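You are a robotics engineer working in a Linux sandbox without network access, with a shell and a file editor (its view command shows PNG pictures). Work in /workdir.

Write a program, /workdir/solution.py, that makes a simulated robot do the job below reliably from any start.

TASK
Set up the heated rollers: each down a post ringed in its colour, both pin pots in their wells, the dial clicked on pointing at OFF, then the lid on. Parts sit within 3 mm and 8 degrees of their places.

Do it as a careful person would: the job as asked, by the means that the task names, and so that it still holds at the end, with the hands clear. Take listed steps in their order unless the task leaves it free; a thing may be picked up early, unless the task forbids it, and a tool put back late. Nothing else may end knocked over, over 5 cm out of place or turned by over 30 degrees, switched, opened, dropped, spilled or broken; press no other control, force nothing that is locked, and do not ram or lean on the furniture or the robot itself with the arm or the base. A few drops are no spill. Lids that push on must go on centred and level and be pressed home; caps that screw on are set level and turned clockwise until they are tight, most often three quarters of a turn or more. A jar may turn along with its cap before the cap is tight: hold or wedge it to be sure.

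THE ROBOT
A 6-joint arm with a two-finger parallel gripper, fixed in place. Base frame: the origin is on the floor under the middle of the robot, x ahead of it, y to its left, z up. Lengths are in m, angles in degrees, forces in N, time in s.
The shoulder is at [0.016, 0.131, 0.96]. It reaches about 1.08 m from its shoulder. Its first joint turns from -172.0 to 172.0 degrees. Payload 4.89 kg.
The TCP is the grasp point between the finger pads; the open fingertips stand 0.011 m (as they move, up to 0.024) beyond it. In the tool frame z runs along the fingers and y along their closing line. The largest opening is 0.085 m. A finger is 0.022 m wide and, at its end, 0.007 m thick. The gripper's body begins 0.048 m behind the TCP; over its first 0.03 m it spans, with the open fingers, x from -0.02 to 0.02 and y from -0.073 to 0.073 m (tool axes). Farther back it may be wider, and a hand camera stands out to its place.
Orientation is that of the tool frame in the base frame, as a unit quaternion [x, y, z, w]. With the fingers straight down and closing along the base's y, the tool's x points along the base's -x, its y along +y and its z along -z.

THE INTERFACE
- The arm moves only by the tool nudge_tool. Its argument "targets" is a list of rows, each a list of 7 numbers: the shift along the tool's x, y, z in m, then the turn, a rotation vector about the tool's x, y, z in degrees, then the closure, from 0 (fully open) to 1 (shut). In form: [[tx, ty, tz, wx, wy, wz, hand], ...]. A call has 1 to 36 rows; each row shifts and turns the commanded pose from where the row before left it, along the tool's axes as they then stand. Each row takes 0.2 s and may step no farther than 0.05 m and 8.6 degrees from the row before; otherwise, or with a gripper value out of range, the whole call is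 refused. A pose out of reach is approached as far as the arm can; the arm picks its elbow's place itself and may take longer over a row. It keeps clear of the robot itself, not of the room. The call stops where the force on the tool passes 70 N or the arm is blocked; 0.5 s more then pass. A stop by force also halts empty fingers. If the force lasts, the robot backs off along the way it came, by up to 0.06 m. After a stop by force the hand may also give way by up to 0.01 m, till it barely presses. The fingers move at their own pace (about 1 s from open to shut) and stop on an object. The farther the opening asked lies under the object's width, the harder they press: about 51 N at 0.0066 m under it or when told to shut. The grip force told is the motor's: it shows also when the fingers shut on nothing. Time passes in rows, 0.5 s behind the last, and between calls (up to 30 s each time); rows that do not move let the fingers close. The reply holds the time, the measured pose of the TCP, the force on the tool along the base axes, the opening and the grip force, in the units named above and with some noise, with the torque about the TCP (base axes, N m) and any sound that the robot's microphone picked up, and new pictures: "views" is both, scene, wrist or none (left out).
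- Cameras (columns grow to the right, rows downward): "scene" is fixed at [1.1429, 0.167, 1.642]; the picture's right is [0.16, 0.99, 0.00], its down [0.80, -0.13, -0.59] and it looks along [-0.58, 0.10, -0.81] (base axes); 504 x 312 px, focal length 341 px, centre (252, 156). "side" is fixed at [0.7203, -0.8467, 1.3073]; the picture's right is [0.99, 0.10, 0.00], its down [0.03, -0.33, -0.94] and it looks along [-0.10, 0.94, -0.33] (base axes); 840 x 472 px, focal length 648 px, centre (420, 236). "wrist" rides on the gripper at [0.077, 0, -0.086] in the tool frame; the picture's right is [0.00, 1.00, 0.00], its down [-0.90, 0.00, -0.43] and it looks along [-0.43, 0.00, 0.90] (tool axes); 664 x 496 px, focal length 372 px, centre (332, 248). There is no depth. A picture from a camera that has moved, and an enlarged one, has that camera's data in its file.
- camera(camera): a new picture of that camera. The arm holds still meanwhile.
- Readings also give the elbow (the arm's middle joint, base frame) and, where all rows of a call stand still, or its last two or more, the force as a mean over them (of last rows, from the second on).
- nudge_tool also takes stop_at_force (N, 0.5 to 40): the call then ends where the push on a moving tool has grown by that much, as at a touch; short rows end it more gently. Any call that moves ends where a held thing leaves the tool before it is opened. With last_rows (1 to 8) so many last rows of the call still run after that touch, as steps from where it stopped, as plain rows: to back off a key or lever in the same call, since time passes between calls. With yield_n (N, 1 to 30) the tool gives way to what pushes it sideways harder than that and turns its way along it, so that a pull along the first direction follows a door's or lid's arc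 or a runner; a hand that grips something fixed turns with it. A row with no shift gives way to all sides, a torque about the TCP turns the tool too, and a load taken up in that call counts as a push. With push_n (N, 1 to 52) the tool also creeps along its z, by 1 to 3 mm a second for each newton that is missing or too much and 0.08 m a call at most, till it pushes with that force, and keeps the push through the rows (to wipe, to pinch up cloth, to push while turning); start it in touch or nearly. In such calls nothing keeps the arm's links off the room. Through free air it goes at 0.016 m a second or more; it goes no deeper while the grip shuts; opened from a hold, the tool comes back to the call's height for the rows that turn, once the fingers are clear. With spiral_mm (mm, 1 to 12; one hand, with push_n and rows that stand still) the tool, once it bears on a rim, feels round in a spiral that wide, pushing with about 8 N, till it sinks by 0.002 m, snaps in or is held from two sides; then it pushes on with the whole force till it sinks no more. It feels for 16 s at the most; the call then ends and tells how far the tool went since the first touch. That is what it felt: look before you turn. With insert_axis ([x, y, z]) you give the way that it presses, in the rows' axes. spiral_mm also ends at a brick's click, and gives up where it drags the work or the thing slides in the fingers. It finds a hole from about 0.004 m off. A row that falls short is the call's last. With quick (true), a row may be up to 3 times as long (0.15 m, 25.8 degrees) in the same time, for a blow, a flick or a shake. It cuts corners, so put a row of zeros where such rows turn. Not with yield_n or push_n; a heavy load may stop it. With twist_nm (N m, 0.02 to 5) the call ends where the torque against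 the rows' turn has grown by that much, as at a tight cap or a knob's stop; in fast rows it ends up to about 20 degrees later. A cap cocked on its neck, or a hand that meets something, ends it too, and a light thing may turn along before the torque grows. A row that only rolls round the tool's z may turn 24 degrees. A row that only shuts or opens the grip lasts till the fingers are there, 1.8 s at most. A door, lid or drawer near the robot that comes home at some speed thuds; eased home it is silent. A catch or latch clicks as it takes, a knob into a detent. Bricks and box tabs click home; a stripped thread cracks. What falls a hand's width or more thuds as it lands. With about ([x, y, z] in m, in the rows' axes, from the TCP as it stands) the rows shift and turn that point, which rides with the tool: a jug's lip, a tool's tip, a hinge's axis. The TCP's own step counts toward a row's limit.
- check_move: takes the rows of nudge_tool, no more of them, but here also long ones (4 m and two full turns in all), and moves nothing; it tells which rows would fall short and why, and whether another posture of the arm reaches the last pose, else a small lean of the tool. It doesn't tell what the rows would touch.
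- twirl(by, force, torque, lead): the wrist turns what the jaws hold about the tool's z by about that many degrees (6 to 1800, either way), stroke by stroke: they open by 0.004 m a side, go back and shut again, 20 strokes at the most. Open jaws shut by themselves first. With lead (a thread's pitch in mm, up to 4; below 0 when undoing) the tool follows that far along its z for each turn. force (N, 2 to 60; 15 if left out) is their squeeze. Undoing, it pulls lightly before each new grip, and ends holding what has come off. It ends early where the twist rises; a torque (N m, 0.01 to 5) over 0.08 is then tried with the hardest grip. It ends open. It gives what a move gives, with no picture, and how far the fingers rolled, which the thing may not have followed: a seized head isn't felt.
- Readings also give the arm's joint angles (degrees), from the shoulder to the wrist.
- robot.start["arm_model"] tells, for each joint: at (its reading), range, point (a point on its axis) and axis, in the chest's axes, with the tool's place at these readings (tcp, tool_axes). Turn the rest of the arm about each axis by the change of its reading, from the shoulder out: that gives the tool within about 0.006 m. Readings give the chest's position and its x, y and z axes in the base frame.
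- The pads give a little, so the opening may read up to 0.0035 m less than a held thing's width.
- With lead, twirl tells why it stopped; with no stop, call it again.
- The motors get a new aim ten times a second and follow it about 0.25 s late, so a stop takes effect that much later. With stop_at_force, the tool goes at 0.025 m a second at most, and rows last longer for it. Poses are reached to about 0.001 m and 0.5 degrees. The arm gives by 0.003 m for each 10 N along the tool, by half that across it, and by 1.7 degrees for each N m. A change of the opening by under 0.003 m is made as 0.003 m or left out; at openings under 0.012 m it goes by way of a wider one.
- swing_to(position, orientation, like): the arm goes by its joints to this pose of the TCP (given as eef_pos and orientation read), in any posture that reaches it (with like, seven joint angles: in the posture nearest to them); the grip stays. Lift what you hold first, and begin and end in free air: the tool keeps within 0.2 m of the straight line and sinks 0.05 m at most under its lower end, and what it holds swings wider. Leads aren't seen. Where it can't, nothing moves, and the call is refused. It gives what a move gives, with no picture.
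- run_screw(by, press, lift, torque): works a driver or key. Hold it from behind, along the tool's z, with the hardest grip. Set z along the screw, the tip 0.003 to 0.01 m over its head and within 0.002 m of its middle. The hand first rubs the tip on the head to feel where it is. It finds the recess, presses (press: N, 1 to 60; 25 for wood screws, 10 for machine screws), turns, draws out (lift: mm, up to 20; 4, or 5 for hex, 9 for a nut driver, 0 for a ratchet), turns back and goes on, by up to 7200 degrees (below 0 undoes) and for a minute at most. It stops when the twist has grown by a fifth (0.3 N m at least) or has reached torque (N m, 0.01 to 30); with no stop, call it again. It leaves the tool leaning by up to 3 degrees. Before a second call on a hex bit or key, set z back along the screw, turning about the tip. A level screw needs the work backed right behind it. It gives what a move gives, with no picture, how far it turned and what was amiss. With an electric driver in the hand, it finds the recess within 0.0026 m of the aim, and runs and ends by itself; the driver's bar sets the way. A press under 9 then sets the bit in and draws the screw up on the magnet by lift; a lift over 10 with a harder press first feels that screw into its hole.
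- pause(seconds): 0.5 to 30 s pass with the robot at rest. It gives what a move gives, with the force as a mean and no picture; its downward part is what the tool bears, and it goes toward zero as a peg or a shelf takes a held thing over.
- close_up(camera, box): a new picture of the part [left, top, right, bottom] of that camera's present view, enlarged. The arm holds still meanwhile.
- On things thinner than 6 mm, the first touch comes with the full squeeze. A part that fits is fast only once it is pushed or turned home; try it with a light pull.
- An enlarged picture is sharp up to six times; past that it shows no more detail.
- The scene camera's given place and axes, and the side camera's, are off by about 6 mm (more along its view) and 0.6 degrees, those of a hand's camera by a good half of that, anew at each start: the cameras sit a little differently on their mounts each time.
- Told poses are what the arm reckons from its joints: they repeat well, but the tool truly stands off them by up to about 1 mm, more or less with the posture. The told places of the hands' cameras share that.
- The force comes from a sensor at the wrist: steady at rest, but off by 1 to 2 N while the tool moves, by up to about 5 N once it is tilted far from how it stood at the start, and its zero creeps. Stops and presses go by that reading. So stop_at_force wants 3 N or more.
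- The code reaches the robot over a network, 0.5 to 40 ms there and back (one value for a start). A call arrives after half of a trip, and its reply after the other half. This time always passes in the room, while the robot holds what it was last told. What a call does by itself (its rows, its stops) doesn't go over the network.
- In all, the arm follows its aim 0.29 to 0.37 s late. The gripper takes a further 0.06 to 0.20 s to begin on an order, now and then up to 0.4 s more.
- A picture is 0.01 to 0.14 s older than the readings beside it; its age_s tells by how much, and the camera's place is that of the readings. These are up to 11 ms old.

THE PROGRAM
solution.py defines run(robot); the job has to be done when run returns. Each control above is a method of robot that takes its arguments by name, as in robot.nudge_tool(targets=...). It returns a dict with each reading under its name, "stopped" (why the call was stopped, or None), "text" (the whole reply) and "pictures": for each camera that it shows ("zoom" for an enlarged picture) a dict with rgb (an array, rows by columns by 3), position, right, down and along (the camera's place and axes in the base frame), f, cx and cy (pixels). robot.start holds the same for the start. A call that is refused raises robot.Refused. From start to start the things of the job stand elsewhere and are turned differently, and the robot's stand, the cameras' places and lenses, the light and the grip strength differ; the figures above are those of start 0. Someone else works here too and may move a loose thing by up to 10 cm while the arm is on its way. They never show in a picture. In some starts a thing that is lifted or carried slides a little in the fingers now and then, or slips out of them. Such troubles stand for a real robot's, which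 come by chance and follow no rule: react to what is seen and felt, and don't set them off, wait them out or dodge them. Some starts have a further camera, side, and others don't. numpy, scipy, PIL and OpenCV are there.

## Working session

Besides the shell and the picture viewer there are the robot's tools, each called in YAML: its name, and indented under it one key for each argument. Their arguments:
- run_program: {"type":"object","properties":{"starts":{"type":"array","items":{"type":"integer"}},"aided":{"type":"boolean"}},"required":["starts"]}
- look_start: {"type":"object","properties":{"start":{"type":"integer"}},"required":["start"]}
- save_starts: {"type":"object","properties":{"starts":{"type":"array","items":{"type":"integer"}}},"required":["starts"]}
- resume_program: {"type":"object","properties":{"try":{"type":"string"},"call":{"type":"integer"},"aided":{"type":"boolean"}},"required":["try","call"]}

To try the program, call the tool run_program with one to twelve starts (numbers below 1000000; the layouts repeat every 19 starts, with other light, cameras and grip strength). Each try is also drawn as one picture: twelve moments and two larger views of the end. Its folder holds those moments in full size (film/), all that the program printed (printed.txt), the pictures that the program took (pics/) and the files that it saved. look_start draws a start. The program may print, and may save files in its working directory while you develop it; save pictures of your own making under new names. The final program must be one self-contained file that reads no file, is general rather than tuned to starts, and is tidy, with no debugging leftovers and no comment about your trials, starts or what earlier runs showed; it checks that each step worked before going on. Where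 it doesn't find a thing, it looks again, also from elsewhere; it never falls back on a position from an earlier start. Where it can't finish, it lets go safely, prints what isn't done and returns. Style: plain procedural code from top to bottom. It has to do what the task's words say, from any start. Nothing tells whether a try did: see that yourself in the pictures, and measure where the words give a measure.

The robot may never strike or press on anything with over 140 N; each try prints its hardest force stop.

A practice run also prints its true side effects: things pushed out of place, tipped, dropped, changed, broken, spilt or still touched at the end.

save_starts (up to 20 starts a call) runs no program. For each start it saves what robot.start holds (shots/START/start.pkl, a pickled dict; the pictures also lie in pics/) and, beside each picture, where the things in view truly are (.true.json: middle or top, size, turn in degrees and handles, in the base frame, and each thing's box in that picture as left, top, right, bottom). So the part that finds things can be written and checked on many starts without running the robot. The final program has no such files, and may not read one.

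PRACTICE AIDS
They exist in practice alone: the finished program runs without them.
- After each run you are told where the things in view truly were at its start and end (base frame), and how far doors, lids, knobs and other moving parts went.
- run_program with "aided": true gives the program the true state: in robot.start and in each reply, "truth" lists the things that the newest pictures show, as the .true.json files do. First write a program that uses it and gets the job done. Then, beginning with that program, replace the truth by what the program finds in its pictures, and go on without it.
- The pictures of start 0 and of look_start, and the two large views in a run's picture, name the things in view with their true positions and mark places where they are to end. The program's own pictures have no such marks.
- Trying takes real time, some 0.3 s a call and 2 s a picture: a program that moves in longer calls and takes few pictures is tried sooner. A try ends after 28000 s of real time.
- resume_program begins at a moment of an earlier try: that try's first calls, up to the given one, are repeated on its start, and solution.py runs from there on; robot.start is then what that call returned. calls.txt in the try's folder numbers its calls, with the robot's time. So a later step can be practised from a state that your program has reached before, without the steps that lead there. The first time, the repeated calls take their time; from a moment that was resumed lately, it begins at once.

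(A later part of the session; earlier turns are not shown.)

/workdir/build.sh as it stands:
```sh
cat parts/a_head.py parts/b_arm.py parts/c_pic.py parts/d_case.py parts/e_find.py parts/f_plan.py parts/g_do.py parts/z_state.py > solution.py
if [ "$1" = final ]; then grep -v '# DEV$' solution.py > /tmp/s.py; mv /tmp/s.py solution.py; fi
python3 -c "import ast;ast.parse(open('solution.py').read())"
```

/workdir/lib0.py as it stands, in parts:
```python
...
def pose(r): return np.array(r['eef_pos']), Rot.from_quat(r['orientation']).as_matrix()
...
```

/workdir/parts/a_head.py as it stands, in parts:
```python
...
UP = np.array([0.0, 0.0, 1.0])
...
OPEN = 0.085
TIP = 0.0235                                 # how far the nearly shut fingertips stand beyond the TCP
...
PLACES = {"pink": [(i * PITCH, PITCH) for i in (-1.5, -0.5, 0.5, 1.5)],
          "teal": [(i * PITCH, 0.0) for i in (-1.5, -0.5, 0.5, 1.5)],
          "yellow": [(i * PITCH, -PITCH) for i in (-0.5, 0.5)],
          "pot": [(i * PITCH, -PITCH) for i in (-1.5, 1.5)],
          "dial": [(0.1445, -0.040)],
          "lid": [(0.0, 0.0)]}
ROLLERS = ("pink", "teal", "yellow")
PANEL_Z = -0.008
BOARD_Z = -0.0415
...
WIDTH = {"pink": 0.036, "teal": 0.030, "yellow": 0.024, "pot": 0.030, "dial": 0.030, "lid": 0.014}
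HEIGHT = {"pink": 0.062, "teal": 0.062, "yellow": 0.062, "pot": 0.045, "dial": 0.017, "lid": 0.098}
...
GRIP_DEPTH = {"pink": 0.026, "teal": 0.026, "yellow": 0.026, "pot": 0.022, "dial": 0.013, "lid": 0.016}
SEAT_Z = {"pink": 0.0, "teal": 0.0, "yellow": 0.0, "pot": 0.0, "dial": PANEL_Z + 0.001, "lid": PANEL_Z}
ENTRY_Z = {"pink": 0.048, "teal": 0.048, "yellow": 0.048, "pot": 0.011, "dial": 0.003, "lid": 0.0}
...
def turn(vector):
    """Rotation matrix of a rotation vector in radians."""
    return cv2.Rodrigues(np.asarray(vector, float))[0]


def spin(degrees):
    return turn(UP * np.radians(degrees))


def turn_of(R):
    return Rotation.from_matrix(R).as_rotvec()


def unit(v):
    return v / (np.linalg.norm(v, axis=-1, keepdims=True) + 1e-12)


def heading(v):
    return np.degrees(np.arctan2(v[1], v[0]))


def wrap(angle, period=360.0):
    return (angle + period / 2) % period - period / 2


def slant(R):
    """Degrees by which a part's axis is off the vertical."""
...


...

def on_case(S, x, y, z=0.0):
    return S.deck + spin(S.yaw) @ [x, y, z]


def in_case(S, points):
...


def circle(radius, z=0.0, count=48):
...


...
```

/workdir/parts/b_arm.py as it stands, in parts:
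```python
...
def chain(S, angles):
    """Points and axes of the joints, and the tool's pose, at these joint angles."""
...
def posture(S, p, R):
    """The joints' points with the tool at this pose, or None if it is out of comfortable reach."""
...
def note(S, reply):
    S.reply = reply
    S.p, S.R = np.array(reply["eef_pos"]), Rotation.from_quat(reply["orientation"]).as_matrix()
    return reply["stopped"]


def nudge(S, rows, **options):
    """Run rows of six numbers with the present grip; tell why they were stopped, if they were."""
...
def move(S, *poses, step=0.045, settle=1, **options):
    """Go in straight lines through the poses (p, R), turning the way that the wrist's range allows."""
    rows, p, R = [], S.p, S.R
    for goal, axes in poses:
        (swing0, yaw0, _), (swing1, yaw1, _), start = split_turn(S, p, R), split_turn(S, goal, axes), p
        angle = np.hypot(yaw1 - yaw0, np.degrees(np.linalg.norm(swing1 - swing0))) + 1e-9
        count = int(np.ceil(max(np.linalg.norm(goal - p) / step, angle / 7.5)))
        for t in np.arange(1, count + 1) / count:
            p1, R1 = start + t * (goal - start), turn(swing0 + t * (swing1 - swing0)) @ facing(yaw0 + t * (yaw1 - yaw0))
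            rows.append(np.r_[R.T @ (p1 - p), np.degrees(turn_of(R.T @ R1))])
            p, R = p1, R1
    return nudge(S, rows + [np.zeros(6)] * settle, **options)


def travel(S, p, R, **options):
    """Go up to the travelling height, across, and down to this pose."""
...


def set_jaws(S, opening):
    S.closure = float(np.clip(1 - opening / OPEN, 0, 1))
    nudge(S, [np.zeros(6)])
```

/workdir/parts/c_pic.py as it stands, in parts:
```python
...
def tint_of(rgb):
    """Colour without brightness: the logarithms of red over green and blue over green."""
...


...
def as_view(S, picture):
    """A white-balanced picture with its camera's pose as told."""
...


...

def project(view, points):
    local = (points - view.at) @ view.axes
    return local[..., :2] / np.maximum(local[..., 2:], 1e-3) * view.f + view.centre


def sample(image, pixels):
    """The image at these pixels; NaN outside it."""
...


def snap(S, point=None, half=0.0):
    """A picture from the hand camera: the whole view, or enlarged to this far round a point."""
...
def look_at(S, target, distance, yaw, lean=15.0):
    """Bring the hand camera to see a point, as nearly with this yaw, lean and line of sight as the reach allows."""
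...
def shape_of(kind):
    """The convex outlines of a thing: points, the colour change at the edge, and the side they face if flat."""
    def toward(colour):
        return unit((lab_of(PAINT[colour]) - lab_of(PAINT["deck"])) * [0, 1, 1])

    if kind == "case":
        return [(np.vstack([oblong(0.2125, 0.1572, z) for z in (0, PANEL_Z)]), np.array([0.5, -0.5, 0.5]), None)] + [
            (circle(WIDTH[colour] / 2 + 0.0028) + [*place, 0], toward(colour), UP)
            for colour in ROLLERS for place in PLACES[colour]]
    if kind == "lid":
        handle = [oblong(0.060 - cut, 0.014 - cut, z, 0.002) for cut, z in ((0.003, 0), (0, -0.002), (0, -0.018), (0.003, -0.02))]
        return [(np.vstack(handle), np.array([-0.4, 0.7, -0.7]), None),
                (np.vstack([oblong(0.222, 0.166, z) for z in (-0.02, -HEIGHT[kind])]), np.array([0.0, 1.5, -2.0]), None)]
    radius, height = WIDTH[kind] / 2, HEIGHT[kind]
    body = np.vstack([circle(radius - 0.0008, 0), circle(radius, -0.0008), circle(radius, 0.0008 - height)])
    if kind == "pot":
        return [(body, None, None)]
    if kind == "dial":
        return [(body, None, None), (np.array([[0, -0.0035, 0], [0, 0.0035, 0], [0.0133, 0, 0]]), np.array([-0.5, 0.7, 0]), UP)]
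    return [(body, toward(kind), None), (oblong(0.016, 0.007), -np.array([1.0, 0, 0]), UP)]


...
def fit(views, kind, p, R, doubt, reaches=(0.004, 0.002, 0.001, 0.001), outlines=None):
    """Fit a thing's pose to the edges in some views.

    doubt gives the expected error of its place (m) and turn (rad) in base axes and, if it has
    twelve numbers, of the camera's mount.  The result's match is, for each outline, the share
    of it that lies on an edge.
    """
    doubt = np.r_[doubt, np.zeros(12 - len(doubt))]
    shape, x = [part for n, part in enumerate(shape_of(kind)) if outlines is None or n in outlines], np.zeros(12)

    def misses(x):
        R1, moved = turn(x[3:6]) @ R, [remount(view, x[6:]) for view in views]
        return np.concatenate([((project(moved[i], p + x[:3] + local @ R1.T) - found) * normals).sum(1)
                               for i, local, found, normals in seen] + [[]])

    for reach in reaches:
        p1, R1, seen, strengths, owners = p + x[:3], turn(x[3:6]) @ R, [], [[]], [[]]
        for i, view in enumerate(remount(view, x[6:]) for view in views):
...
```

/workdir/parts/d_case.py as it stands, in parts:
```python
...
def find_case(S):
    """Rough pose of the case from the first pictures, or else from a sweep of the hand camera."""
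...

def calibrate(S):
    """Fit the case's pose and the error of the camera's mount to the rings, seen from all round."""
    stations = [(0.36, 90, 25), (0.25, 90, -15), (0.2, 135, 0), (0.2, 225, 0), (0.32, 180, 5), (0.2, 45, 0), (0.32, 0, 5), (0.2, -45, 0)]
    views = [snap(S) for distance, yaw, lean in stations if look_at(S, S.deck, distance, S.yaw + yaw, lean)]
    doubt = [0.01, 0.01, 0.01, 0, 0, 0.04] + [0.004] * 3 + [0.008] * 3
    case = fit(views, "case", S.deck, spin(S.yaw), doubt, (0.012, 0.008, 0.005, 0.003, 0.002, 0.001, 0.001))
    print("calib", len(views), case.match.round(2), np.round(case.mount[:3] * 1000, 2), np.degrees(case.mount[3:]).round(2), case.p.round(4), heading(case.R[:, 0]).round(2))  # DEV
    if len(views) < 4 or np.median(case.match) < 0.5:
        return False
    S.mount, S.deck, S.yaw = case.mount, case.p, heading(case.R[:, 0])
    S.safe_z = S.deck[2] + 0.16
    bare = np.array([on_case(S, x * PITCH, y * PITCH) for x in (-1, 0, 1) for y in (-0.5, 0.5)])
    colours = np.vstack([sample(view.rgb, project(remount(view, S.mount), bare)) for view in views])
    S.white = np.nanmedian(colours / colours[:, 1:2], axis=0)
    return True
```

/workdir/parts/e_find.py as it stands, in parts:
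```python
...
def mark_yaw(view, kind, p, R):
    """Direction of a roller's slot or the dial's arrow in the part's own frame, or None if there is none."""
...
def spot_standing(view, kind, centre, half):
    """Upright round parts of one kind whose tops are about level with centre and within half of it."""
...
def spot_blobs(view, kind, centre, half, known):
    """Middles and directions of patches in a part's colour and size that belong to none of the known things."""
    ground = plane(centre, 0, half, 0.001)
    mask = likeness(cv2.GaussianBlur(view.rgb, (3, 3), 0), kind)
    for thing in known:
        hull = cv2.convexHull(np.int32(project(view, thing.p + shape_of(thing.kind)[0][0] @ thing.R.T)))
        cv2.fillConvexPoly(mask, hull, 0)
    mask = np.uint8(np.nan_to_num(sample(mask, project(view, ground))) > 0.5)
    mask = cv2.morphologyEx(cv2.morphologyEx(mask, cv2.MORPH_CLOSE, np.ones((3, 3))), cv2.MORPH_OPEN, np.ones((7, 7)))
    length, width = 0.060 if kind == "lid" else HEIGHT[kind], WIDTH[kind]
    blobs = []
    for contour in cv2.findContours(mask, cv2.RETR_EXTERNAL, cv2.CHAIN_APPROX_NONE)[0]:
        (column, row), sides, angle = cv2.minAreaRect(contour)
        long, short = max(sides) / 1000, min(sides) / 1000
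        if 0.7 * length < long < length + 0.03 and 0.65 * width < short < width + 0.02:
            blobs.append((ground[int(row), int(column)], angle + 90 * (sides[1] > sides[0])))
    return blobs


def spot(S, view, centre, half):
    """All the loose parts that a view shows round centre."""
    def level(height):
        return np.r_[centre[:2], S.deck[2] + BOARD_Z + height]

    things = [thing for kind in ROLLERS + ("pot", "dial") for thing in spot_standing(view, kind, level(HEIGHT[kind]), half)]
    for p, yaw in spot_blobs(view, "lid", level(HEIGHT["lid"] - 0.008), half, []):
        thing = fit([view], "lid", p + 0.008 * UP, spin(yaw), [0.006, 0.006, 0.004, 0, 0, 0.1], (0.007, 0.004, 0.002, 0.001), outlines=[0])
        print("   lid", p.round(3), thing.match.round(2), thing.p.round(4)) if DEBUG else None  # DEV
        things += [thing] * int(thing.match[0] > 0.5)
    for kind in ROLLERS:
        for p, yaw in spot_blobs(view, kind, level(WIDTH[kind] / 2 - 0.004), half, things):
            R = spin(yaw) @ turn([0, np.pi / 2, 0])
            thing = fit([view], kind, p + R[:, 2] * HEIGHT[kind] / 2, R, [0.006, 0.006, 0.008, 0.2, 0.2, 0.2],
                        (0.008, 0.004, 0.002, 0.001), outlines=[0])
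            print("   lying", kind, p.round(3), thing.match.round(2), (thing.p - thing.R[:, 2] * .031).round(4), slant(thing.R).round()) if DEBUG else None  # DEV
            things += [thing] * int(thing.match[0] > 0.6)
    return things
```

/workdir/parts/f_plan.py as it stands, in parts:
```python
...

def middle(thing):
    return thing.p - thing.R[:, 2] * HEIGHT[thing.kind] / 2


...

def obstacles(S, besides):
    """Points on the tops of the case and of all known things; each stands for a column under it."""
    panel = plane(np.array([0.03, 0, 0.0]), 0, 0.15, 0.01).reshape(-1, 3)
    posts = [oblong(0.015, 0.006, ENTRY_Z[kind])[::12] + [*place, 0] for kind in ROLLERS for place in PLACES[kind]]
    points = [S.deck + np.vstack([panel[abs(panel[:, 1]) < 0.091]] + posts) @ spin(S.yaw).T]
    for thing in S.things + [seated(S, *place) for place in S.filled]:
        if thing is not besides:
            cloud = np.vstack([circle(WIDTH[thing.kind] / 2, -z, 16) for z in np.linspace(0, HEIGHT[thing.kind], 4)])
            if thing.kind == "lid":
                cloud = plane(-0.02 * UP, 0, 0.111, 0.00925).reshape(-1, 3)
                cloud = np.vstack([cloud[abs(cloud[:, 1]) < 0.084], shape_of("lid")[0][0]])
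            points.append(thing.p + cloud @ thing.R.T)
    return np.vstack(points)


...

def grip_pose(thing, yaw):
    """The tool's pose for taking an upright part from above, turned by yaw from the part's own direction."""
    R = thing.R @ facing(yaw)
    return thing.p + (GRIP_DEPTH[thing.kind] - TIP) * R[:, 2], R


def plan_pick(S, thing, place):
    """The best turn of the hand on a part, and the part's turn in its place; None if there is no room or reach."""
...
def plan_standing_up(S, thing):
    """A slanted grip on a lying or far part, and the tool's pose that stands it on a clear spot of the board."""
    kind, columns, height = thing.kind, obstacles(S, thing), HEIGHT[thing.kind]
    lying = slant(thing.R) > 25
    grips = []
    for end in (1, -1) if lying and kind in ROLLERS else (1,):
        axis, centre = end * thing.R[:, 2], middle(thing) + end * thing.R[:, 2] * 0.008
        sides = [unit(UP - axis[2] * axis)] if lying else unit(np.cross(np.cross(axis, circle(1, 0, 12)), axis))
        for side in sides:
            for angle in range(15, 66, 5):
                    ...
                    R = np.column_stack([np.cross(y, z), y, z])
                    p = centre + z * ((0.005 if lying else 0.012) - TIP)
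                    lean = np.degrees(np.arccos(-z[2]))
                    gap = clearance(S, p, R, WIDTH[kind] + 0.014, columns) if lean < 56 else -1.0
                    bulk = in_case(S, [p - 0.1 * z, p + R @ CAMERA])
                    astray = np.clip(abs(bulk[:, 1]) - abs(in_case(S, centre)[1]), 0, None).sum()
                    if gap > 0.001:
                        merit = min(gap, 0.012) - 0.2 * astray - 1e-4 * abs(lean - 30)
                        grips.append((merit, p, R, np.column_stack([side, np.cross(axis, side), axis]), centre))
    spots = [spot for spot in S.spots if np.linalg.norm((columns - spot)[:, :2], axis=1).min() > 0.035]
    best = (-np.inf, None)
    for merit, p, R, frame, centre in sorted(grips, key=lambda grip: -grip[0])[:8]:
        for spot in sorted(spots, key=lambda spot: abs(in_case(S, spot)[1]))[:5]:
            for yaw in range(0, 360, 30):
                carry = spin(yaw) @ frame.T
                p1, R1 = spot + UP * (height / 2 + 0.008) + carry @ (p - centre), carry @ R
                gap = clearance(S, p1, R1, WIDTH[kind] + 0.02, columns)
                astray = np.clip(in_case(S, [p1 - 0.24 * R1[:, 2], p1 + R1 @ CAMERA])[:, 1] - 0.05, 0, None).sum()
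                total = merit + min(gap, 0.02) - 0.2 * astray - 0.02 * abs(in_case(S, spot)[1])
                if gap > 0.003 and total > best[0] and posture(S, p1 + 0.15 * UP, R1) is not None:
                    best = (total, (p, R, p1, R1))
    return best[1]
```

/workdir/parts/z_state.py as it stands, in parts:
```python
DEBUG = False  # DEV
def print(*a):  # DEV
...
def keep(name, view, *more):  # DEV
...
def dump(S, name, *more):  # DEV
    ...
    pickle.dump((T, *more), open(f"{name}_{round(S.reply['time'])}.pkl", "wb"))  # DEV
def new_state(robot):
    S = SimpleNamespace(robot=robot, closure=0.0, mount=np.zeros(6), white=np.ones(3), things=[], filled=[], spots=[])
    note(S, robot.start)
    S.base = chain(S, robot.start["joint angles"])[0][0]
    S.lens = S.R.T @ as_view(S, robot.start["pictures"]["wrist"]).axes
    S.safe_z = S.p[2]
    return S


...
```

```bash
cd /workdir && cp -r parts parts_v008 && grep -h "sits" runs/00[78]*/log.txt | python3 -c "
import sys,re,numpy as np
R=[]
for l in sys.stdin:
    g=[[float(x) for x in a.split()] for a in re.findall(r'\[(.*?)\]',l)]
    R.append([g[0][0],g[0][-1]]+g[1]+[g[2][2]])
R=np.array(R);print(len(R));print(np.percentile(R,[0,1,5,50,95,99,100],axis=0).round(2))"
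python3 - <<'E'
import re
def sub(f,old,new):
    s=open(f).read(); assert s.count(old)==1,(f,old,s.count(old)); open(f,'w').write(s.replace(old,new))
A='parts/a_head.py'
sub(A,'"dial": [(0.1445, -0.040)]','"dial": [(0.146, -0.040)]')
sub(A,'''def on_case(S''','''def part(kind, p, R):
    return SimpleNamespace(kind=kind, p=p, R=R)


def middle(thing):
    return thing.p - thing.R[:, 2] * HEIGHT[thing.kind] / 2


def seated(S, kind, place, yaw=0.0):
    """A part as it sits in its place."""
    return part(kind, on_case(S, *place, SEAT_Z[kind] + HEIGHT[kind]), spin(S.yaw + yaw))


def on_case(S''')
B='parts/b_arm.py'
sub(B,'angle / 7.5','angle / 7')
sub(B,'''    S.reply = reply
''','''    S.reply = reply
    S.clicked = S.clicked or any(sound in str(reply.get("heard")) for sound in ("snap", "click"))
''')
sub(B,'''def set_jaws(S, opening):''','''def push(S, force, **options):
    """Push along the fingers, then come back by as much as the arm gave."""
    nudge(S, [np.zeros(6)] * 12, push_n=force, **options)
    print("  push", force, options, S.p.round(4), S.reply["force"], S.reply.get("heard"), S.reply["text"].split("\\n")[-1][:250])  # DEV
    move(S, (S.p + 0.0004 * max(S.reply["force"][2], 0) * UP, S.R), step=0.004)


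def set_jaws(S, opening):''')
C='parts/c_pic.py'
sub(C,'''    radius, height = WIDTH[kind] / 2, HEIGHT[kind]
    body = np.vstack([circle(radius - 0.0008, 0), circle(radius, -0.0008), circle(radius, 0.0008 - height)])
''','''    radius, top, foot = WIDTH[kind] / 2, *((0.0012, 0.0) if kind == "dial" else (0.0008, 0.0008))
    body = np.vstack([circle(radius - top, 0), circle(radius, -top), circle(radius, foot - HEIGHT[kind])])
''')
sub(C,'''    shape, x = [part for n, part in enumerate(shape_of(kind)) if outlines is None or n in outlines], np.zeros(12)
''','''    shape, x = [outline for n, outline in enumerate(shape_of(kind)) if outlines is None or n in outlines], np.zeros(12)
''')
sub(C,'''def project(view''','''def cloud_of(thing):
    """Points on the main outline of a thing."""
    return thing.p + shape_of(thing.kind)[0][0] @ thing.R.T


def project(view''')
D='parts/d_case.py'
sub(D,'''    case = fit(views, "case", S.deck, spin(S.yaw), doubt, (0.012, 0.008, 0.005, 0.003, 0.002, 0.001, 0.001))
''','''    case = fit(views, "case", S.deck, spin(S.yaw), doubt, (0.012, 0.008, 0.005, 0.003, 0.002, 0.001, 0.001), bare_outlines(S))
''')
sub(D,'''S.mount, S.deck, S.yaw = case.mount, case.p,''','''S.mount, S.deck, S.yaw = S.mount + case.mount, case.p,''')
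sub(D,'''    S.white = np.nanmedian(colours / colours[:, 1:2], axis=0)
    return True
''','''    if not S.filled:
        S.white = S.white * np.nanmedian(colours / colours[:, 1:2], axis=0)
    return True


def case_in_place(S):
    """Whether the present view shows the case where it was."""
    case = fit([snap(S)], "case", S.deck, spin(S.yaw), [0.002, 0.002, 0, 0, 0, 0.01], (0.003, 0.002, 0.001), bare_outlines(S))
    print("  case", case.match.round(1), ((case.p - S.deck) * 1000).round(1), round(wrap(heading(case.R[:, 0]) - S.yaw), 2))  # DEV
    return case.match.max() > 0.3 and np.linalg.norm(case.p - S.deck) < 0.003
''')
sub(D,'''def calibrate(S):''','''def bare_outlines(S):
    """The numbers of the case's outlines that no roller covers."""
    rings = [(kind, place) for kind in ROLLERS for place in PLACES[kind]]
    return [0] + [1 + n for n, ring in enumerate(rings) if ring not in S.filled]


def calibrate(S):''')
E_='parts/e_find.py'
sub(E_,'''project(view, thing.p + shape_of(thing.kind)[0][0] @ thing.R.T)''','''project(view, cloud_of(thing))''')
s=open(E_).read()
s=s[:s.index("def spot(S")]+'''def fit_lying(view, kind, p, yaw):
    """The best fit of a round part on its side, level or with one end raised."""
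    fits = []
    for tip in (0.0, 0.45, -0.45):
        R = spin(yaw) @ turn([0, np.pi / 2 + tip, 0])
        top = p + unit(view.at - p) * abs(tip) * 0.025 + R[:, 2] * HEIGHT[kind] / 2
        fits.append(fit([view], kind, top, R, [0.006, 0.006, 0.008, 0.2, 0.2, 0.2], (0.008, 0.004, 0.002, 0.001), [0]))
    return max(fits, key=lambda thing: thing.match[0])


def spot(S, view, floor, half):
    """All the parts that a view shows standing or lying about level with the point floor, within half of it."""
    things = [thing for kind in ROLLERS + ("pot", "dial") for thing in spot_standing(view, kind, floor + HEIGHT[kind] * UP, half)]
    for p, yaw in spot_blobs(view, "lid", floor + (HEIGHT["lid"] - 0.008) * UP, half, []):
        thing = fit([view], "lid", p + 0.008 * UP, spin(yaw), [0.006, 0.006, 0.004, 0, 0, 0.1], (0.007, 0.004, 0.002, 0.001), [0])
        print("   lid", p.round(3), thing.match.round(2), thing.p.round(4)) if DEBUG else None  # DEV
        things += [thing] * int(thing.match[0] > 0.6)
    known = things + [seated(S, *place) for place in S.filled]
    for kind in ROLLERS + ("pot",):
        for p, yaw in spot_blobs(view, kind, floor + (WIDTH[kind] / 2 - 0.004) * UP, half, known):
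            thing = fit_lying(view, kind, p, yaw)
            print("   lying", kind, p.round(3), thing.match.round(2), middle(thing).round(4), slant(thing.R).round()) if DEBUG else None  # DEV
            things += [thing] * int(thing.match[0] > 0.6)
    return things


'''
open(E_,'w').write(s)
F='parts/f_plan.py'
s=open(F).read()
s=s[:s.index("def middle")]+s[s.index("def obstacles"):]
s=s.replace('''def grip_pose(thing, yaw):''','''def carrying_height(S, kind, start, end):
    """How high the foot of a carried part must be for it and the hand to clear what stands along the way."""
    columns, way = obstacles(S, None), np.linspace(start, end, 40)[:, None, :2]
    beside = np.linalg.norm(way - columns[:, :2], axis=2).min(0) - (0.14 if kind == "lid" else WIDTH[kind] / 2)
    return max((columns[:, 2] - np.interp(beside, [0.03, 0.09], [0, 0.09])).max() + 0.014, S.deck[2] + 0.045)


def grip_pose(thing, yaw):''')
s=s.replace('''    """A slanted grip on a lying or far part, and the tool's pose that stands it on a clear spot of the board."""''',
'''    """The tool's pose for a slanted grip on a lying or far part, the part as taken, and as stood on a clear spot."""''')
s=s.replace('''grips.append((merit, p, R, np.column_stack([side, np.cross(axis, side), axis]), centre))''',
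'''frame = np.column_stack([side, np.cross(axis, side), axis])
                        grips.append((merit, p, R, part(kind, middle(thing) + axis * height / 2, frame)))''')
s=s.replace('''    for merit, p, R, frame, centre in sorted(''','''    for merit, p, R, taken in sorted(''')
s=s.replace('''                carry = spin(yaw) @ frame.T
                p1, R1 = spot + UP * (height / 2 + 0.008) + carry @ (p - centre), carry @ R
''','''                goal, carry = part(kind, spot + height * UP, spin(yaw)), spin(yaw) @ taken.R.T
                p1, R1 = goal.p + carry @ (p - taken.p), carry @ R
''')
s=s.replace('''best = (total, (p, R, p1, R1))''','''best = (total, (p, R, taken, goal))''')
s=s.replace('''spots = [spot for spot in S.spots if np.linalg.norm((columns - spot)[:, :2], axis=1).min() > 0.035]''','''spots = [foot for foot in S.spots if np.linalg.norm((columns - foot)[:, :2], axis=1).min() > 0.035]''')
s=s.replace('''for spot in sorted(spots, key=lambda spot: abs(in_case(S, spot)[1]))[:5]:''','''for foot in sorted(spots, key=lambda foot: abs(in_case(S, foot)[1]))[:5]:''')
s=s.replace('part(kind, spot + height','part(kind, foot + height').replace('abs(in_case(S, spot)[1])','abs(in_case(S, foot)[1])')
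open(F,'w').write(s)
E
cat > parts/g_do.py <<'E'
# ---------------------------------------------------------------- keeping track of the parts

def free_places(S, kind):
    return [place for place in PLACES[kind] if (kind, place) not in S.filled]


def loose(S, kind):
    return [thing for thing in S.things if thing.kind == kind]


def forget(S, thing):
    S.things = [old for old in S.things if old is not thing]


def outside_case(S, point):
    """How far a point lies outside the case, seen from above; below zero within it."""
    return (abs(in_case(S, point)[:2] - [0.03, 0]) - [0.15, 0.09]).max()


def foot_of(thing):
    """The point under a part's middle that is level with its lowest point."""
    lowest = thing.p[2] - HEIGHT["lid"] if thing.kind == "lid" else cloud_of(thing)[:, 2].min()
    return np.r_[middle(thing)[:2], lowest]


def remember(S, seen):
    """Put things just seen into the list of loose parts, in place of what was known of those spots."""
    for thing in seen:
        over_case = outside_case(S, middle(thing)) < (0.075 if thing.kind == "lid" else 0.0)
        sunk = over_case and foot_of(thing)[2] < S.deck[2] + PANEL_Z - 0.012
        placed = any(np.linalg.norm(middle(thing) - middle(seated(S, *place))) < 0.02 for place in S.filled)
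        if free_places(S, thing.kind) and not sunk and not placed:
            S.things = [old for old in S.things if np.linalg.norm(middle(old) - middle(thing)) > 0.02
                        and not old.kind == thing.kind == "lid"] + [thing]


def search(S):
    """Look round the case, ever farther out and from other sides, till all parts are accounted for."""
    stations = [(0.30, 0.02, 90), (-0.28, 0.02, 90), (0.36, 0.14, 90), (-0.42, 0.06, 90), (0.5, 0.0, 45), (-0.2, 0.0, 0),
                (0.0, 0.16, 90), (-0.25, 0.2, 90), (0.2, 0.0, 180), (0.2, 0.25, 135), (-0.55, 0.0, 135), (0.0, -0.1, 45),
                (0.0, 0.15, 270), (-0.3, 0.35, 45), (0.05, 0.38, 90), (0.45, 0.35, 135)]
    for x, y, yaw in stations:
        if all(len(loose(S, kind)) >= len(free_places(S, kind)) for kind in PLACES):
            return
        floor = on_case(S, x, y, BOARD_Z)
        if look_at(S, floor, 0.36, S.yaw + yaw):
            remember(S, spot(S, snap(S), floor, 0.28))
            print("  search", x, y, [t.kind + "~" * int(slant(t.R) > 25) for t in S.things])  # DEV


def sits(S, goal):
    """Measure a part in its place, from where the hand is or else from other sides; None if it is not there."""
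    kind = goal.kind
    for yaw in (None, 90, 0, 200):
        if yaw is None or look_at(S, goal.p, 0.28 if kind == "lid" else 0.2, S.yaw + yaw):
            view = snap(S, goal.p, 0.15 if kind == "lid" else 0.04)
            turned = mark_yaw(view, kind, goal.p, goal.R) if kind == "dial" else 0.0
            seen = fit([view], kind, goal.p, goal.R @ spin(turned or 0.0), [0.001, 0.001, 0.004, 0, 0, 0.1 * (kind != "pot")])
            print("  sits", kind, yaw, seen.match.round(2), ((seen.p - goal.p) * 1000).round(1), np.degrees(turn_of(seen.R @ goal.R.T)).round(1))  # DEV
            if seen.match.min() > 0.5 and np.linalg.norm(seen.p - goal.p) < 0.004:
                return seen
    return None


def review(S):
    """Look over the case: which places are truly filled, and what lies loose on it."""
    deck = on_case(S, 0.03, 0)
    for yaw in (90, 0):
        if look_at(S, deck, 0.32, S.yaw + yaw):
            view = snap(S)
            seen = spot(S, view, deck, 0.18)
            for kind in ROLLERS + ("pot",):
                for place in PLACES[kind]:
                    goal = seated(S, kind, place)
                    shown = any(thing.kind == kind and np.linalg.norm(thing.p - goal.p) < 0.01 for thing in seen)
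                    if shown != ((kind, place) in S.filled):
                        print("  review doubts", kind, place, shown)  # DEV
                        S.filled = [old for old in S.filled if old != (kind, place)] + [(kind, place)] * (sits(S, goal) is not None)
            remember(S, spot(S, view, deck + 0.05 * UP, 0.18) + seen)
            print("  review", len(S.filled), [(t.kind, in_case(S, middle(t)).round(3), round(slant(t.R))) for t in S.things])  # DEV


def take_stock(S):
    """Forget where the loose parts were and look for them all afresh."""
    S.things = []
    set_jaws(S, OPEN) if S.p[2] > S.safe_z else None
    review(S)
    search(S)


def cap_side(views, pot):
    """Above zero if the bluish cap of a lying pot is at the end taken for its top."""
    total = 0.0
    for view in views:
        axis, sight = pot.R[:, 2], view.at - pot.p
        side = unit(sight - axis * (axis @ sight)) * WIDTH["pot"] / 2
        band = np.linspace(0.002, 0.008, 12)[:, None]
        cap, foot = (sample(view.rgb, project(view, pot.p + side - axis * depth)) for depth in (band, HEIGHT["pot"] - band))
        total += np.nan_to_num(np.median(tint_of(cap)[:, 1] - tint_of(foot)[:, 1]))
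    return total


def inspect(S, thing):
    """Look at a known part from close by and measure it afresh; None if it is not there."""
    kind, centre = thing.kind, middle(thing)
    floor = foot_of(thing) if outside_case(S, centre) < 0.075 else np.r_[centre[:2], S.deck[2] + BOARD_Z]
    forget(S, thing)
    for side in (0, 45):
        if look_at(S, centre, 0.32 if kind == "lid" else 0.24, S.yaw + 90 + side):
            remember(S, spot(S, snap(S), floor, 0.15))
        near = [new for new in loose(S, kind) if np.linalg.norm(middle(new) - centre) < 0.03]
        if near:
            break
    else:
        print("  not there")  # DEV
        return None
    thing = near[0]
    views = [snap(S, middle(thing), 0.15 if kind == "lid" else 0.055)]
    if slant(thing.R) > 25:
        views += [snap(S, middle(thing), 0.065) for side in (-70, 70) if look_at(S, middle(thing), 0.26, S.yaw + 90 + side, -10)]
        new = fit(views, kind, thing.p, thing.R, [0.01, 0.01, 0.015, 0.4, 0.4, 0.4], (0.012, 0.008, 0.005, 0.003, 0.002, 0.001), [0])
        if kind == "pot" and cap_side(views, new) < 0:
            new.p, new.R = 2 * middle(new) - new.p, new.R * [1, -1, -1]
    else:
        new = fit(views, kind, thing.p, thing.R, [0.003, 0.003, 0.005, 0, 0, 0.1 * (kind != "pot")])
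    print("  inspect", kind, new.match.round(2), middle(new).round(4), slant(new.R).round(1), heading(new.R[:, 0]).round(1))  # DEV
    thing.p, thing.R, thing.views = new.p, new.R, views
    if new.match[0] < 0.55:
        forget(S, thing)
        return None
    return thing


# ---------------------------------------------------------------- handling

def holding(S, kind):
    return abs(S.reply["width"] - WIDTH[kind]) < 0.005 and S.reply["grip_force"] > 5


def let_go(S, kind):
    """Open just enough to clear the part and draw back along the fingers."""
    set_jaws(S, WIDTH[kind] + 0.008)
    nudge(S, [np.zeros(6)])
    move(S, (S.p - 0.045 * S.R[:, 2], S.R), step=0.015, settle=0)


def hand_view(S, held):
    """A picture of the held part, with the camera's pose in the tool frame."""
    view = snap(S) if held.kind == "lid" else snap(S, S.p + S.R @ middle(held), 0.042)
    view.at, view.axes = (view.at - S.p) @ S.R, S.R.T @ view.axes
    return view


def grasp(S, thing, p, R, outlines=None):
    """Feel the way in to this pose and grip.  Gives the part's pose in the tool frame, or None."""
    kind = thing.kind
    move(S, (p, R), step=0.004, stop_at_force=6)
    if np.linalg.norm(S.p - p) < 0.003:
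        set_jaws(S, WIDTH[kind] - 0.007)
        nudge(S, [np.zeros(6)] * 2)
        print("  grip", S.reply["width"], S.reply["grip_force"], S.reply["force"])  # DEV
    if holding(S, kind):
        held = part(kind, (thing.p - S.p) @ S.R, S.R.T @ thing.R)
        doubt = [0.002, 0.002, 0, 0.005, 0.005, 0.1 * (kind != "pot")] if outlines is None else [0.002] * 3 + [0.05] * 3
        view = hand_view(S, held)
        seen = fit([view], kind, held.p, held.R, doubt, outlines=outlines)
        keep("hand", view, held, seen, S.reply["time"], S.reply["width"])  # DEV
        print("  hand", seen.match.round(2), (seen.p * 1000).round(1), np.degrees(turn_of(seen.R @ held.R.T)).round(1), S.reply["width"])  # DEV
        seen.outlines = outlines
        if seen.match[0] > 0.35:
            return seen
    print("  grasp failed", (S.p - p).round(4), S.reply["stopped"], S.reply["width"])  # DEV
    let_go(S, kind)
    return None


def follow_slide(S, held):
    """Look at the held part and, if it has slid, put its pose right.  Tells whether it is still there."""
    kind = held.kind
    if not holding(S, kind):
        return False
    view, doubt = hand_view(S, held), [0.004, 0.002, 0.004, 0.05, 0.12, 0.0]
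    seen = max((fit([view], kind, held.p + S.R.T @ UP * -sunk, held.R, doubt, (0.006, 0.004, 0.002, 0.001), None if kind == "lid" else [0])
                for sunk in (0.0, 0.008)), key=lambda seen: seen.match.sum())
    if held.outlines is None and kind not in ("pot", "lid"):
        turned = wrap(mark_yaw(view, kind, seen.p, seen.R) or 0.0, 360 if kind == "dial" else 180)
        seen = fit([view], kind, seen.p, seen.R @ spin(turned), [0.002] * 3 + [0.05, 0.05, 0.15], (0.003, 0.002, 0.001, 0.001))
    shift = np.linalg.norm(cloud_of(seen) - cloud_of(held), axis=1).max()
    angle = np.degrees(np.linalg.norm(turn_of(seen.R @ held.R.T)))
    keep("hand", view, part(kind, held.p, held.R), seen, S.reply["time"], S.reply["width"])  # DEV
    print("  hand", seen.match.round(2), (seen.p * 1000).round(1), np.degrees(turn_of(seen.R @ held.R.T)).round(1), round(shift * 1000, 1), "SLID" * int(shift > 0.002 or angle > 2))  # DEV
    if seen.match.min() > 0.35 and (shift > 0.002 or angle > 2):
        held.p, held.R = seen.p, seen.R
    return True


def carrying(goal, held, lift):
    """The tool's pose that holds the part this far above the goal's pose."""
    R = goal.R @ held.R.T
    return goal.p + lift * UP - R @ held.p, R


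def gap_to(S, goal, held):
    """How far the held part is above the goal's pose."""
    return (S.p + S.R @ held.p - goal.p)[2]


def carry(S, held, goal):
    """Lift the part clear of all that stands on the way and bring it over the goal.  Tells whether it got there."""
    lift = carrying_height(S, held.kind, S.p, goal.p) - (goal.p[2] - HEIGHT[held.kind])
    p, R = carrying(goal, held, lift)
    stopped = move(S, (S.p + 0.02 * UP, S.R), step=0.01, settle=0) or move(S, (np.r_[S.p[:2], p[2]], S.R), (p, R), step=0.03)
    print("  STOPPED", S.reply["stopped"], S.p.round(3), S.reply.get("heard")) if stopped else None  # DEV
    return not stopped and holding(S, held.kind)


def lower(S, held, goal, entry):
    """Line the part up over the goal and lower it till it touches.  Tells whether it is still in the hand."""
    if not follow_slide(S, held):
        return False
    if not (move(S, carrying(goal, held, entry + 0.01), step=0.012) or move(S, carrying(goal, held, entry + 0.006))):
        move(S, carrying(goal, held, -0.004), step=0.003, stop_at_force=8)
    print("  down", round(gap_to(S, goal, held) * 1000, 1), bool(S.reply["stopped"]), S.reply["force"], S.reply.get("heard"))  # DEV
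    return holding(S, held.kind)


def insert(S, held, goal):
    """Lower the part into its place, feeling for the way in if it catches.  Tells whether it went down all the way."""
    kind = held.kind
    entry = ENTRY_Z[kind] - SEAT_Z[kind]
    goal = part(kind, goal.p + OFFSET(kind), goal.R)  # DEV
    for _ in range(3):
        if not lower(S, held, goal, ENTRY_Z["pink"] + 0.02 if kind == "lid" else entry):
            return False
        if gap_to(S, goal, held) > 0.003:
            push(S, 14, spiral_mm=3)
            print("  after spiral", ((S.p + S.R @ held.p - goal.p) * 1000).round(1), S.reply["force"])  # DEV
        if not holding(S, kind) or gap_to(S, goal, held) < 0.003:
            return holding(S, kind)
        move(S, (S.p + (0.085 if kind == "lid" else entry + 0.02 - gap_to(S, goal, held)) * UP, S.R), step=0.008)
    return False


def set_down(S, held, goal):
    """Stand the held part on the board, at the goal that it hangs over."""
    if lower(S, held, goal, 0.01):
        let_go(S, held.kind)
        S.things.append(goal)
        return True
    return False


def stand_up(S, thing):
    """Take a lying or far part with a slanted grip and stand it within easy reach.  False if it was dropped."""
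    kind, plan = thing.kind, plan_standing_up(S, thing)
    if plan is None:
        print("  no plan"); dump(S, "noplan", thing)  # DEV
        return True
    p, R, taken, goal = plan
    print("  stand up", R[:, 2].round(2), R[:, 0].round(2), in_case(S, goal.p).round(3))  # DEV
    set_jaws(S, WIDTH[kind] + 0.014)
    if travel(S, p - 0.055 * R[:, 2], R):
        return True
    still = fit([snap(S, middle(thing), 0.055)], kind, thing.p, thing.R, [0.001] * 3 + [0.02] * 3, (0.002, 0.001), [0])
    print("  still", still.match.round(2))  # DEV
    held = grasp(S, taken, p, R, [0]) if still.match[0] > 0.4 else None
    if held is None:
        return True
    forget(S, thing)
    S.kept = (held, goal)
    if not move(S, (S.p + 0.03 * UP, S.R), step=0.01, settle=0):
        travel(S, *carrying(goal, held, 0.03), step=0.03)
    return set_down(S, held, goal)


def pick(S, thing, grip):
    """Take an upright part from above.  Gives its pose in the tool frame, or None."""
    kind = thing.kind
    p, R = grip_pose(thing, grip)
    set_jaws(S, WIDTH[kind] + 0.014)
    if travel(S, p + (GRIP_DEPTH[kind] + 0.025) * UP, R):
        return None
    view = snap(S) if kind == "lid" else snap(S, middle(thing), 0.045)
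    new = fit([view] + thing.views, kind, thing.p, thing.R, [0.003, 0.003, 0.006, 0, 0, 0.1 * (kind != "pot")])
    still = fit([view], kind, new.p, new.R, [0.0005, 0.0005, 0, 0, 0, 0], (0.001,))
    print("  above", new.match.round(2), still.match.round(2), middle(new).round(4), heading(new.R[:, 0]).round(1))  # DEV
    if still.match[0] < 0.45:
        return None
    thing.p, thing.R = new.p, new.R
    p, R = grip_pose(thing, grip)
    move(S, (p + (GRIP_DEPTH[kind] + 0.006) * UP, R), step=0.015, settle=0)
    return grasp(S, thing, p, R)


def press_dial(S, goal):
    """Press the dial on with the tips of the shut fingers, harder and harder till it clicks."""
    R = S.R
    set_jaws(S, 0.0)
    travel(S, goal.p + (TIP + 0.012) * UP, R) if S.p[2] > S.safe_z else move(S, (goal.p + (TIP + 0.012) * UP, R), step=0.015)
    move(S, (goal.p + (TIP - 0.004) * UP, R), step=0.002, stop_at_force=5)
    print("  touch dial", ((S.p - goal.p - TIP * UP) * 1000).round(1), S.clicked)  # DEV
    for force in (20, 35, 52):
        if not S.clicked:
            push(S, force)
    print("  pressed", ((S.p - goal.p - TIP * UP) * 1000).round(1), S.clicked)  # DEV
    move(S, (S.p + 0.03 * UP, R), step=0.01)
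    set_jaws(S, WIDTH["dial"] + 0.008)


def put_in(S, thing, place, grip, yaw):
    """Bring an upright part into its place and check it there.  False if track of it was lost."""
    kind, goal = thing.kind, seated(S, thing.kind, place, yaw)
    held = pick(S, thing, grip)
    if held is None:
        return True
    forget(S, thing)
    if kind != "lid" and outside_case(S, thing.p) > 0.03:
        S.spots.append(foot_of(thing))
    S.clicked = False
    if not (carry(S, held, goal) and case_in_place(S) and insert(S, held, goal)):
        if holding(S, kind):
            print("  PUT BACK")  # DEV
            carry(S, held, thing)
            set_down(S, held, thing)
            find_case(S) and calibrate(S)
        return False
    if kind == "lid":
        push(S, 20)
    let_go(S, kind)
    if kind == "dial":
        press_dial(S, goal)
    if sits(S, goal) is None:
        return False
    S.filled.append((kind, place))
    return True


def set_up(S, kinds):
    """Bring all parts of these kinds into their places.  Tells whether that worked."""
    tried, searches = [], 0
    for _ in range(8 + 2 * sum(len(PLACES[kind]) for kind in kinds)):
        if not any(free_places(S, kind) for kind in kinds):
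            return True
        wanted = [thing for kind in kinds if free_places(S, kind) for thing in loose(S, kind)]
        if not wanted:
            if searches == 3:
                break
            searches += 1
            search(S) if searches == 1 else take_stock(S)
            continue
        thing = min(wanted, key=lambda thing: (sum(np.linalg.norm(thing.p - p) < 0.03 for p in tried), slant(thing.R) > 25,
                                               posture(S, *grip_pose(thing, 45 - heading(thing.R[:, 0]))) is None,
                                               np.linalg.norm(thing.p - S.base)))
        print(thing.kind, middle(thing).round(3), round(S.reply["time"]))  # DEV
        thing = inspect(S, thing)
        if thing is None:
            continue
        searches, place = 0, free_places(S, thing.kind)[0]
        plan = plan_pick(S, thing, place) if slant(thing.R) < 25 else None
        in_order = put_in(S, thing, place, *plan) if plan else thing.kind == "lid" or stand_up(S, thing)
        if any(old is thing for old in S.things):
            tried.append(thing.p)
        if not in_order:
            print("  TAKE STOCK")  # DEV
            take_stock(S)
    return not any(free_places(S, kind) for kind in kinds)


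E
python3 - <<'E'
s=open('/workdir/parts/z_state.py').read()
s=s[:s.index("def new_state")]+'''OFFSET = lambda kind: 0.0  # DEV
def new_state(robot):
    S = SimpleNamespace(robot=robot, closure=0.0, clicked=False, mount=np.zeros(6), white=np.ones(3), things=[], filled=[], spots=[])
    note(S, robot.start)
    S.base = chain(S, robot.start["joint angles"])[0][0]
    S.lens = S.R.T @ as_view(S, robot.start["pictures"]["wrist"]).axes
    S.safe_z = S.p[2]
    return S


def run(robot):
    S = new_state(robot)
    if not (find_case(S) and calibrate(S)):
        return
    search(S)
    for kinds in (ROLLERS, ("pot",), ("dial",), ("lid",)):
        if kinds == ("lid",):
            review(S)
        if not set_up(S, kinds):
            print("not done", kinds)
            break
    move(S, (S.p + 0.1 * UP, S.R))
'''
open('/workdir/parts/z_state.py','w').write(s)
E
cd /workdir; bash build.sh; python3 -m pyflakes solution.py 2>&1 | head; grep -n "" runs/008_start9/calls.txt | sed -n '290,312p' | cut -c1-80
```

```text
173
[[  0.55   0.64  -1.1   -1.5   -1.4  -13.9 ]
 [  0.56   0.67  -0.68  -1.18  -1.    -2.14]
 [  0.61   0.76  -0.54  -0.8   -0.9   -0.6 ]
 [  0.77   1.     0.2    0.1   -0.4    0.  ]
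 [  0.94   1.     0.7    0.6    0.1    0.5 ]
 [  0.99   1.     0.8    0.93   1.75   0.91]
 [  1.     1.     1.2    1.     2.6    4.1 ]]
python3.13: No module named pyflakes
290:290 407.3 s nudge_tool
291:291 410.4 s nudge_tool
292:292 410.4 s close_up
293:293 411.6 s nudge_tool
294:294 413.3 s nudge_tool
295:295 415.5 s nudge_tool
296:296 416.6 s nudge_tool
297:297 416.6 s close_up
298:298 417.9 s nudge_tool
299:299 420.6 s nudge_tool
300:300 420.6 s camera
301:301 420.7 s close_up
302:302 422.8 s nudge_tool
303:303 423.9 s nudge_tool
304:304 425.5 s nudge_tool
305:305 428.6 s nudge_tool
306:306 431.7 s nudge_tool
307:307 433.6 s nudge_tool
308:308 435.3 s nudge_tool
309:309 436.2 s nudge_tool
310:310 437.5 s nudge_tool
311:311 437.5 s close_up
312:312 441.6 s nudge_tool
```

```bash
cd /workdir && cat > solution.py <<'E'
def run(robot):
    def go(rows, c, **o):
        r = robot.nudge_tool(targets=[list(x) + [c] for x in rows], **o)
        print(r["eef_pos"], r["orientation"], r["force"], r["moment"], r["width"], r.get("heard"), r["stopped"])
        return r
    c = 1 - 0.038 / 0.085
    go([[0, 0, 0.014, 0, 0, 0]] * 3 + [[0] * 6], c)
    c = 1 - 0.023 / 0.085
    go([[0] * 6], c); go([[0] * 6] * 2, c)
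    for k in range(3):
        go([[0, 0, 0, 0, 0, -1.0]] * 5 + [[0] * 6], c, twist_nm=0.6)
    c = 1 - 0.038 / 0.085
    go([[0] * 6], c); go([[0, 0, -0.015, 0, 0, 0]] * 3, c, views="wrist")
E
```

```text
(no output)
```

resume_program:
  try: "008_start9"
  call: 311

```text
start 9: the program ran to its end; ended at 451 s after 8 calls; force stops 0; side effects: none; picture: runs/009_start9/film.png
truly, at the start (base frame, m): large roller middle [0.593, 0.199, 0.799], turned 126.0 degrees; large roller middle [0.661, 0.145, 0.799], turned -85.0 degrees; large roller middle [0.805, 0.144, 0.799], turned -87.0 degrees; large roller middle [0.343, 0.486, 0.799], turned 19.0 degrees; medium roller middle [0.397, 0.564, 0.799], turned 51.0 degrees; medium roller middle [0.3, 0.559, 0.799], turned 156.0 degrees; medium roller middle [0.682, 0.282, 0.799], turned 68.0 degrees; medium roller middle [0.697, 0.211, 0.799], turned 130.0 degrees; small roller middle [0.225, 0.506, 0.799], turned 105.0 degrees; small roller middle [0.692, 0.086, 0.799], turned 20.0 degrees; pin pot middle [0.279, 0.467, 0.79], turned -67.0 degrees; pin pot middle [0.643, 0.035, 0.79], turned -109.0 degrees; roller lid middle [0.172, 0.628, 0.817], turned 45.0 degrees; heat dial middle [0.552, 0.094, 0.776], turned -77.0 degrees; nail polish cap middle [0.247, 0.757, 0.799], turned -43.0 degrees; nail polish cap middle [0.216, 0.791, 0.799], turned -57.0 degrees
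truly, at the end (base frame, m): large roller middle [0.466, 0.418, 0.84], turned 135.0 degrees; large roller middle [0.502, 0.381, 0.84], turned -46.0 degrees; large roller middle [0.54, 0.344, 0.84], turned -45.0 degrees; large roller middle [0.429, 0.455, 0.84], turned -45.0 degrees; medium roller middle [0.429, 0.381, 0.84], turned -45.0 degrees; medium roller middle [0.391, 0.418, 0.84], turned 135.0 degrees; medium roller middle [0.502, 0.308, 0.84], turned 135.0 degrees; medium roller middle [0.466, 0.344, 0.84], turned 135.0 degrees; small roller middle [0.392, 0.344, 0.84], turned 135.0 degrees; small roller middle [0.429, 0.307, 0.84], turned 135.0 degrees; pin pot middle [0.355, 0.38, 0.831], turned -103.0 degrees; pin pot middle [0.465, 0.272, 0.831], turned -94.0 degrees; roller lid middle [0.172, 0.628, 0.817], turned 45.0 degrees; heat dial middle [0.522, 0.231, 0.811], turned -60.0 degrees; roller case middle [0.468, 0.341, 0.811], turned -45.0 degrees; craft board middle [0.435, 0.364, 0.764], turned -45.0 degrees
truly, parts that move: face brush head turns from 0 (shut) to 360 (open) degrees: 0 at the start, 0 to 0 on the way, 0 at the end; palette lid turns from 0 (shut) to 115 (open) degrees: -0 at the start, -0 to -0 on the way, -0 at the end; right bench drawer slides from 0 (shut) to 280 (open) mm: 0 at the start, 0 to 0 on the way, 0 at the end
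[0.5209, 0.2317, 0.8309] [-0.385, 0.923, 0.0, 0.0] [-0.2, -0.1, 0.8] [0.03, -0.01, 0.0] 0.0384 None None
[0.5218, 0.2308, 0.8311] [-0.384, 0.923, -0.002, 0.001] [3.4, -1.8, 0.4] [0.0, -0.02, 0.01] 0.0297 None None
[0.5217, 0.2309, 0.8311] [-0.384, 0.923, -0.002, 0.001] [3.4, -1.6, 0.6] [-0.01, -0.02, 0.01] 0.0297 None None
[0.5217, 0.2308, 0.8311] [-0.416, 0.909, -0.003, 0.001] [0.5, -2.3, 0.7] [-0.02, -0.01, -0.51] 0.0297 None None
[0.5218, 0.2308, 0.831] [-0.457, 0.889, -0.002, 0.002] [1.5, -2.4, 0.7] [-0.04, 0.02, -0.45] 0.0297 None None
[0.5218, 0.2309, 0.831] [-0.497, 0.868, -0.004, 0.002] [1.3, -2.2, 0.9] [0.03, -0.02, -0.36] 0.0299 None None
[0.5207, 0.2317, 0.8309] [-0.501, 0.866, -0.004, 0.002] [-0.2, -0.1, 0.7] [0.03, -0.01, 0.0] 0.038 None None
[0.5202, 0.2316, 0.8758] [-0.501, 0.866, -0.004, 0.002] [-0.7, 0.2, 0.4] [-0.01, -0.09, -0.01] 0.038 None None
```

```bash
cd /workdir
cat > ed.py <<'E'
def sub(f,old,new):
    f='/workdir/parts/'+f
    s=open(f).read(); assert s.count(old)==1,(f,old,s.count(old)); open(f,'w').write(s.replace(old,new))
def between(f,a,b,new):
    f='/workdir/parts/'+f
    s=open(f).read(); i=s.index(a); j=s.index(b,i+1) if b else len(s); open(f,'w').write(s[:i]+new+s[j:])
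E
python3 - <<'E'
from ed import *
sub('f_plan.py','''    posts = [''','''    panel[(abs(panel[:, :2]) > [0.111, 0.081]).any(1), 2] = PANEL_Z
    posts = [''')
G='g_do.py'
between(G,'def lower(','def set_down','''def lower(S, held, goal, start, end):
    """Line the part up over the goal and lower it by touch between these heights.  Tells whether it is still held."""
    if not follow_slide(S, held):
        return False
    if not (move(S, carrying(goal, held, start + 0.004), step=0.012) or move(S, carrying(goal, held, start))):
        move(S, carrying(goal, held, end), step=0.003, stop_at_force=8)
    print("  down", round(gap_to(S, goal, held) * 1000, 1), bool(S.reply["stopped"]), S.reply["force"], S.reply.get("heard"))  # DEV
    return holding(S, held.kind)


def insert(S, held, goal):
    """Lower the part into its place, feeling for the way in if it catches.  The dial is left short of its click."""
    kind = held.kind
    start = HEIGHT["pink"] + 0.016 if kind == "lid" else ENTRY_Z[kind] - SEAT_Z[kind] + 0.006
    end, enough = (0.003, 0.005) if kind == "dial" else (-0.004, 0.003)
    goal = part(kind, goal.p + OFFSET(kind), goal.R)  # DEV
    for _ in range(3):
        if lower(S, held, goal, start, end) and gap_to(S, goal, held) > enough:
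            push(S, 10, spiral_mm=3)
            print("  after spiral", ((S.p + S.R @ held.p - goal.p) * 1000).round(1), S.reply["force"])  # DEV
        if not holding(S, kind) or gap_to(S, goal, held) < enough:
            return holding(S, kind)
        move(S, (S.p + (start + 0.012 - gap_to(S, goal, held)) * UP, S.R), step=0.008)
    return False


''')
sub(G,'lower(S, held, goal, 0.01)','lower(S, held, goal, 0.012, -0.012)')
sub(G,'''    S.kept = (held, goal)
''','')
between(G,'def press_dial(','def put_in','''def press_dial(S, goal, R):
    """Press the dial on with the tips of the shut fingers, harder and harder till it clicks."""
    move(S, (S.p + 0.02 * UP, S.R))
    set_jaws(S, 0.0)
    if not travel(S, goal.p + (TIP + 0.014) * UP, R):
        move(S, (goal.p + (TIP - 0.003) * UP, R), step=0.002, stop_at_force=5)
        print("  touch dial", ((S.p - goal.p - TIP * UP) * 1000).round(1), S.clicked)  # DEV
        for force in (20, 35, 52):
            if not S.clicked:
                push(S, force)
    print("  pressed", ((S.p - goal.p - TIP * UP) * 1000).round(1), S.clicked)  # DEV
    move(S, (S.p + 0.03 * UP, S.R), step=0.01)
    set_jaws(S, WIDTH["dial"] + 0.008)


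''')
sub(G,'''    let_go(S, kind)
    if kind == "dial":
        press_dial(S, goal)
    if sits(S, goal) is None:
        return False
    S.filled.append((kind, place))
    return True
''','''    let_go(S, kind)
    R, seen = S.R, sits(S, goal)
    if kind == "dial" and seen and angle_between(seen, goal) < 4:
        press_dial(S, goal, R)
        seen = sits(S, goal)
    if seen is None:
        return False
    if kind == "dial" and not (S.clicked and angle_between(seen, goal) < 6):
        S.things.append(seen)
    else:
        S.filled.append((kind, place))
    return True
''')
sub(G,'''    angle = np.degrees(np.linalg.norm(turn_of(seen.R @ held.R.T)))
''','''    angle = angle_between(seen, held)
''')
sub('a_head.py','''def seated(S''','''def angle_between(one, other):
    return np.degrees(np.linalg.norm(turn_of(one.R @ other.R.T)))


def seated(S''')
sub('z_state.py','OFFSET = lambda kind: 0.0  # DEV','''RNG = np.random.default_rng(1)  # DEV
OFFSET = lambda kind: spin(RNG.uniform(0, 360)) @ [0.003 if kind != "pot" else 0.0025, 0, 0]  # DEV''')
sub('z_state.py','''    search(S)
''','''    search(S)
    look_at(S, S.deck, 0.32, S.yaw + 90); [sits(S, seated(S, k, PLACES[k][-1], 90 * (k == "dial"))) for k in PLACES]  # DEV
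    review(S)  # DEV
''')
E
bash build.sh
```

```text
(no output)
```

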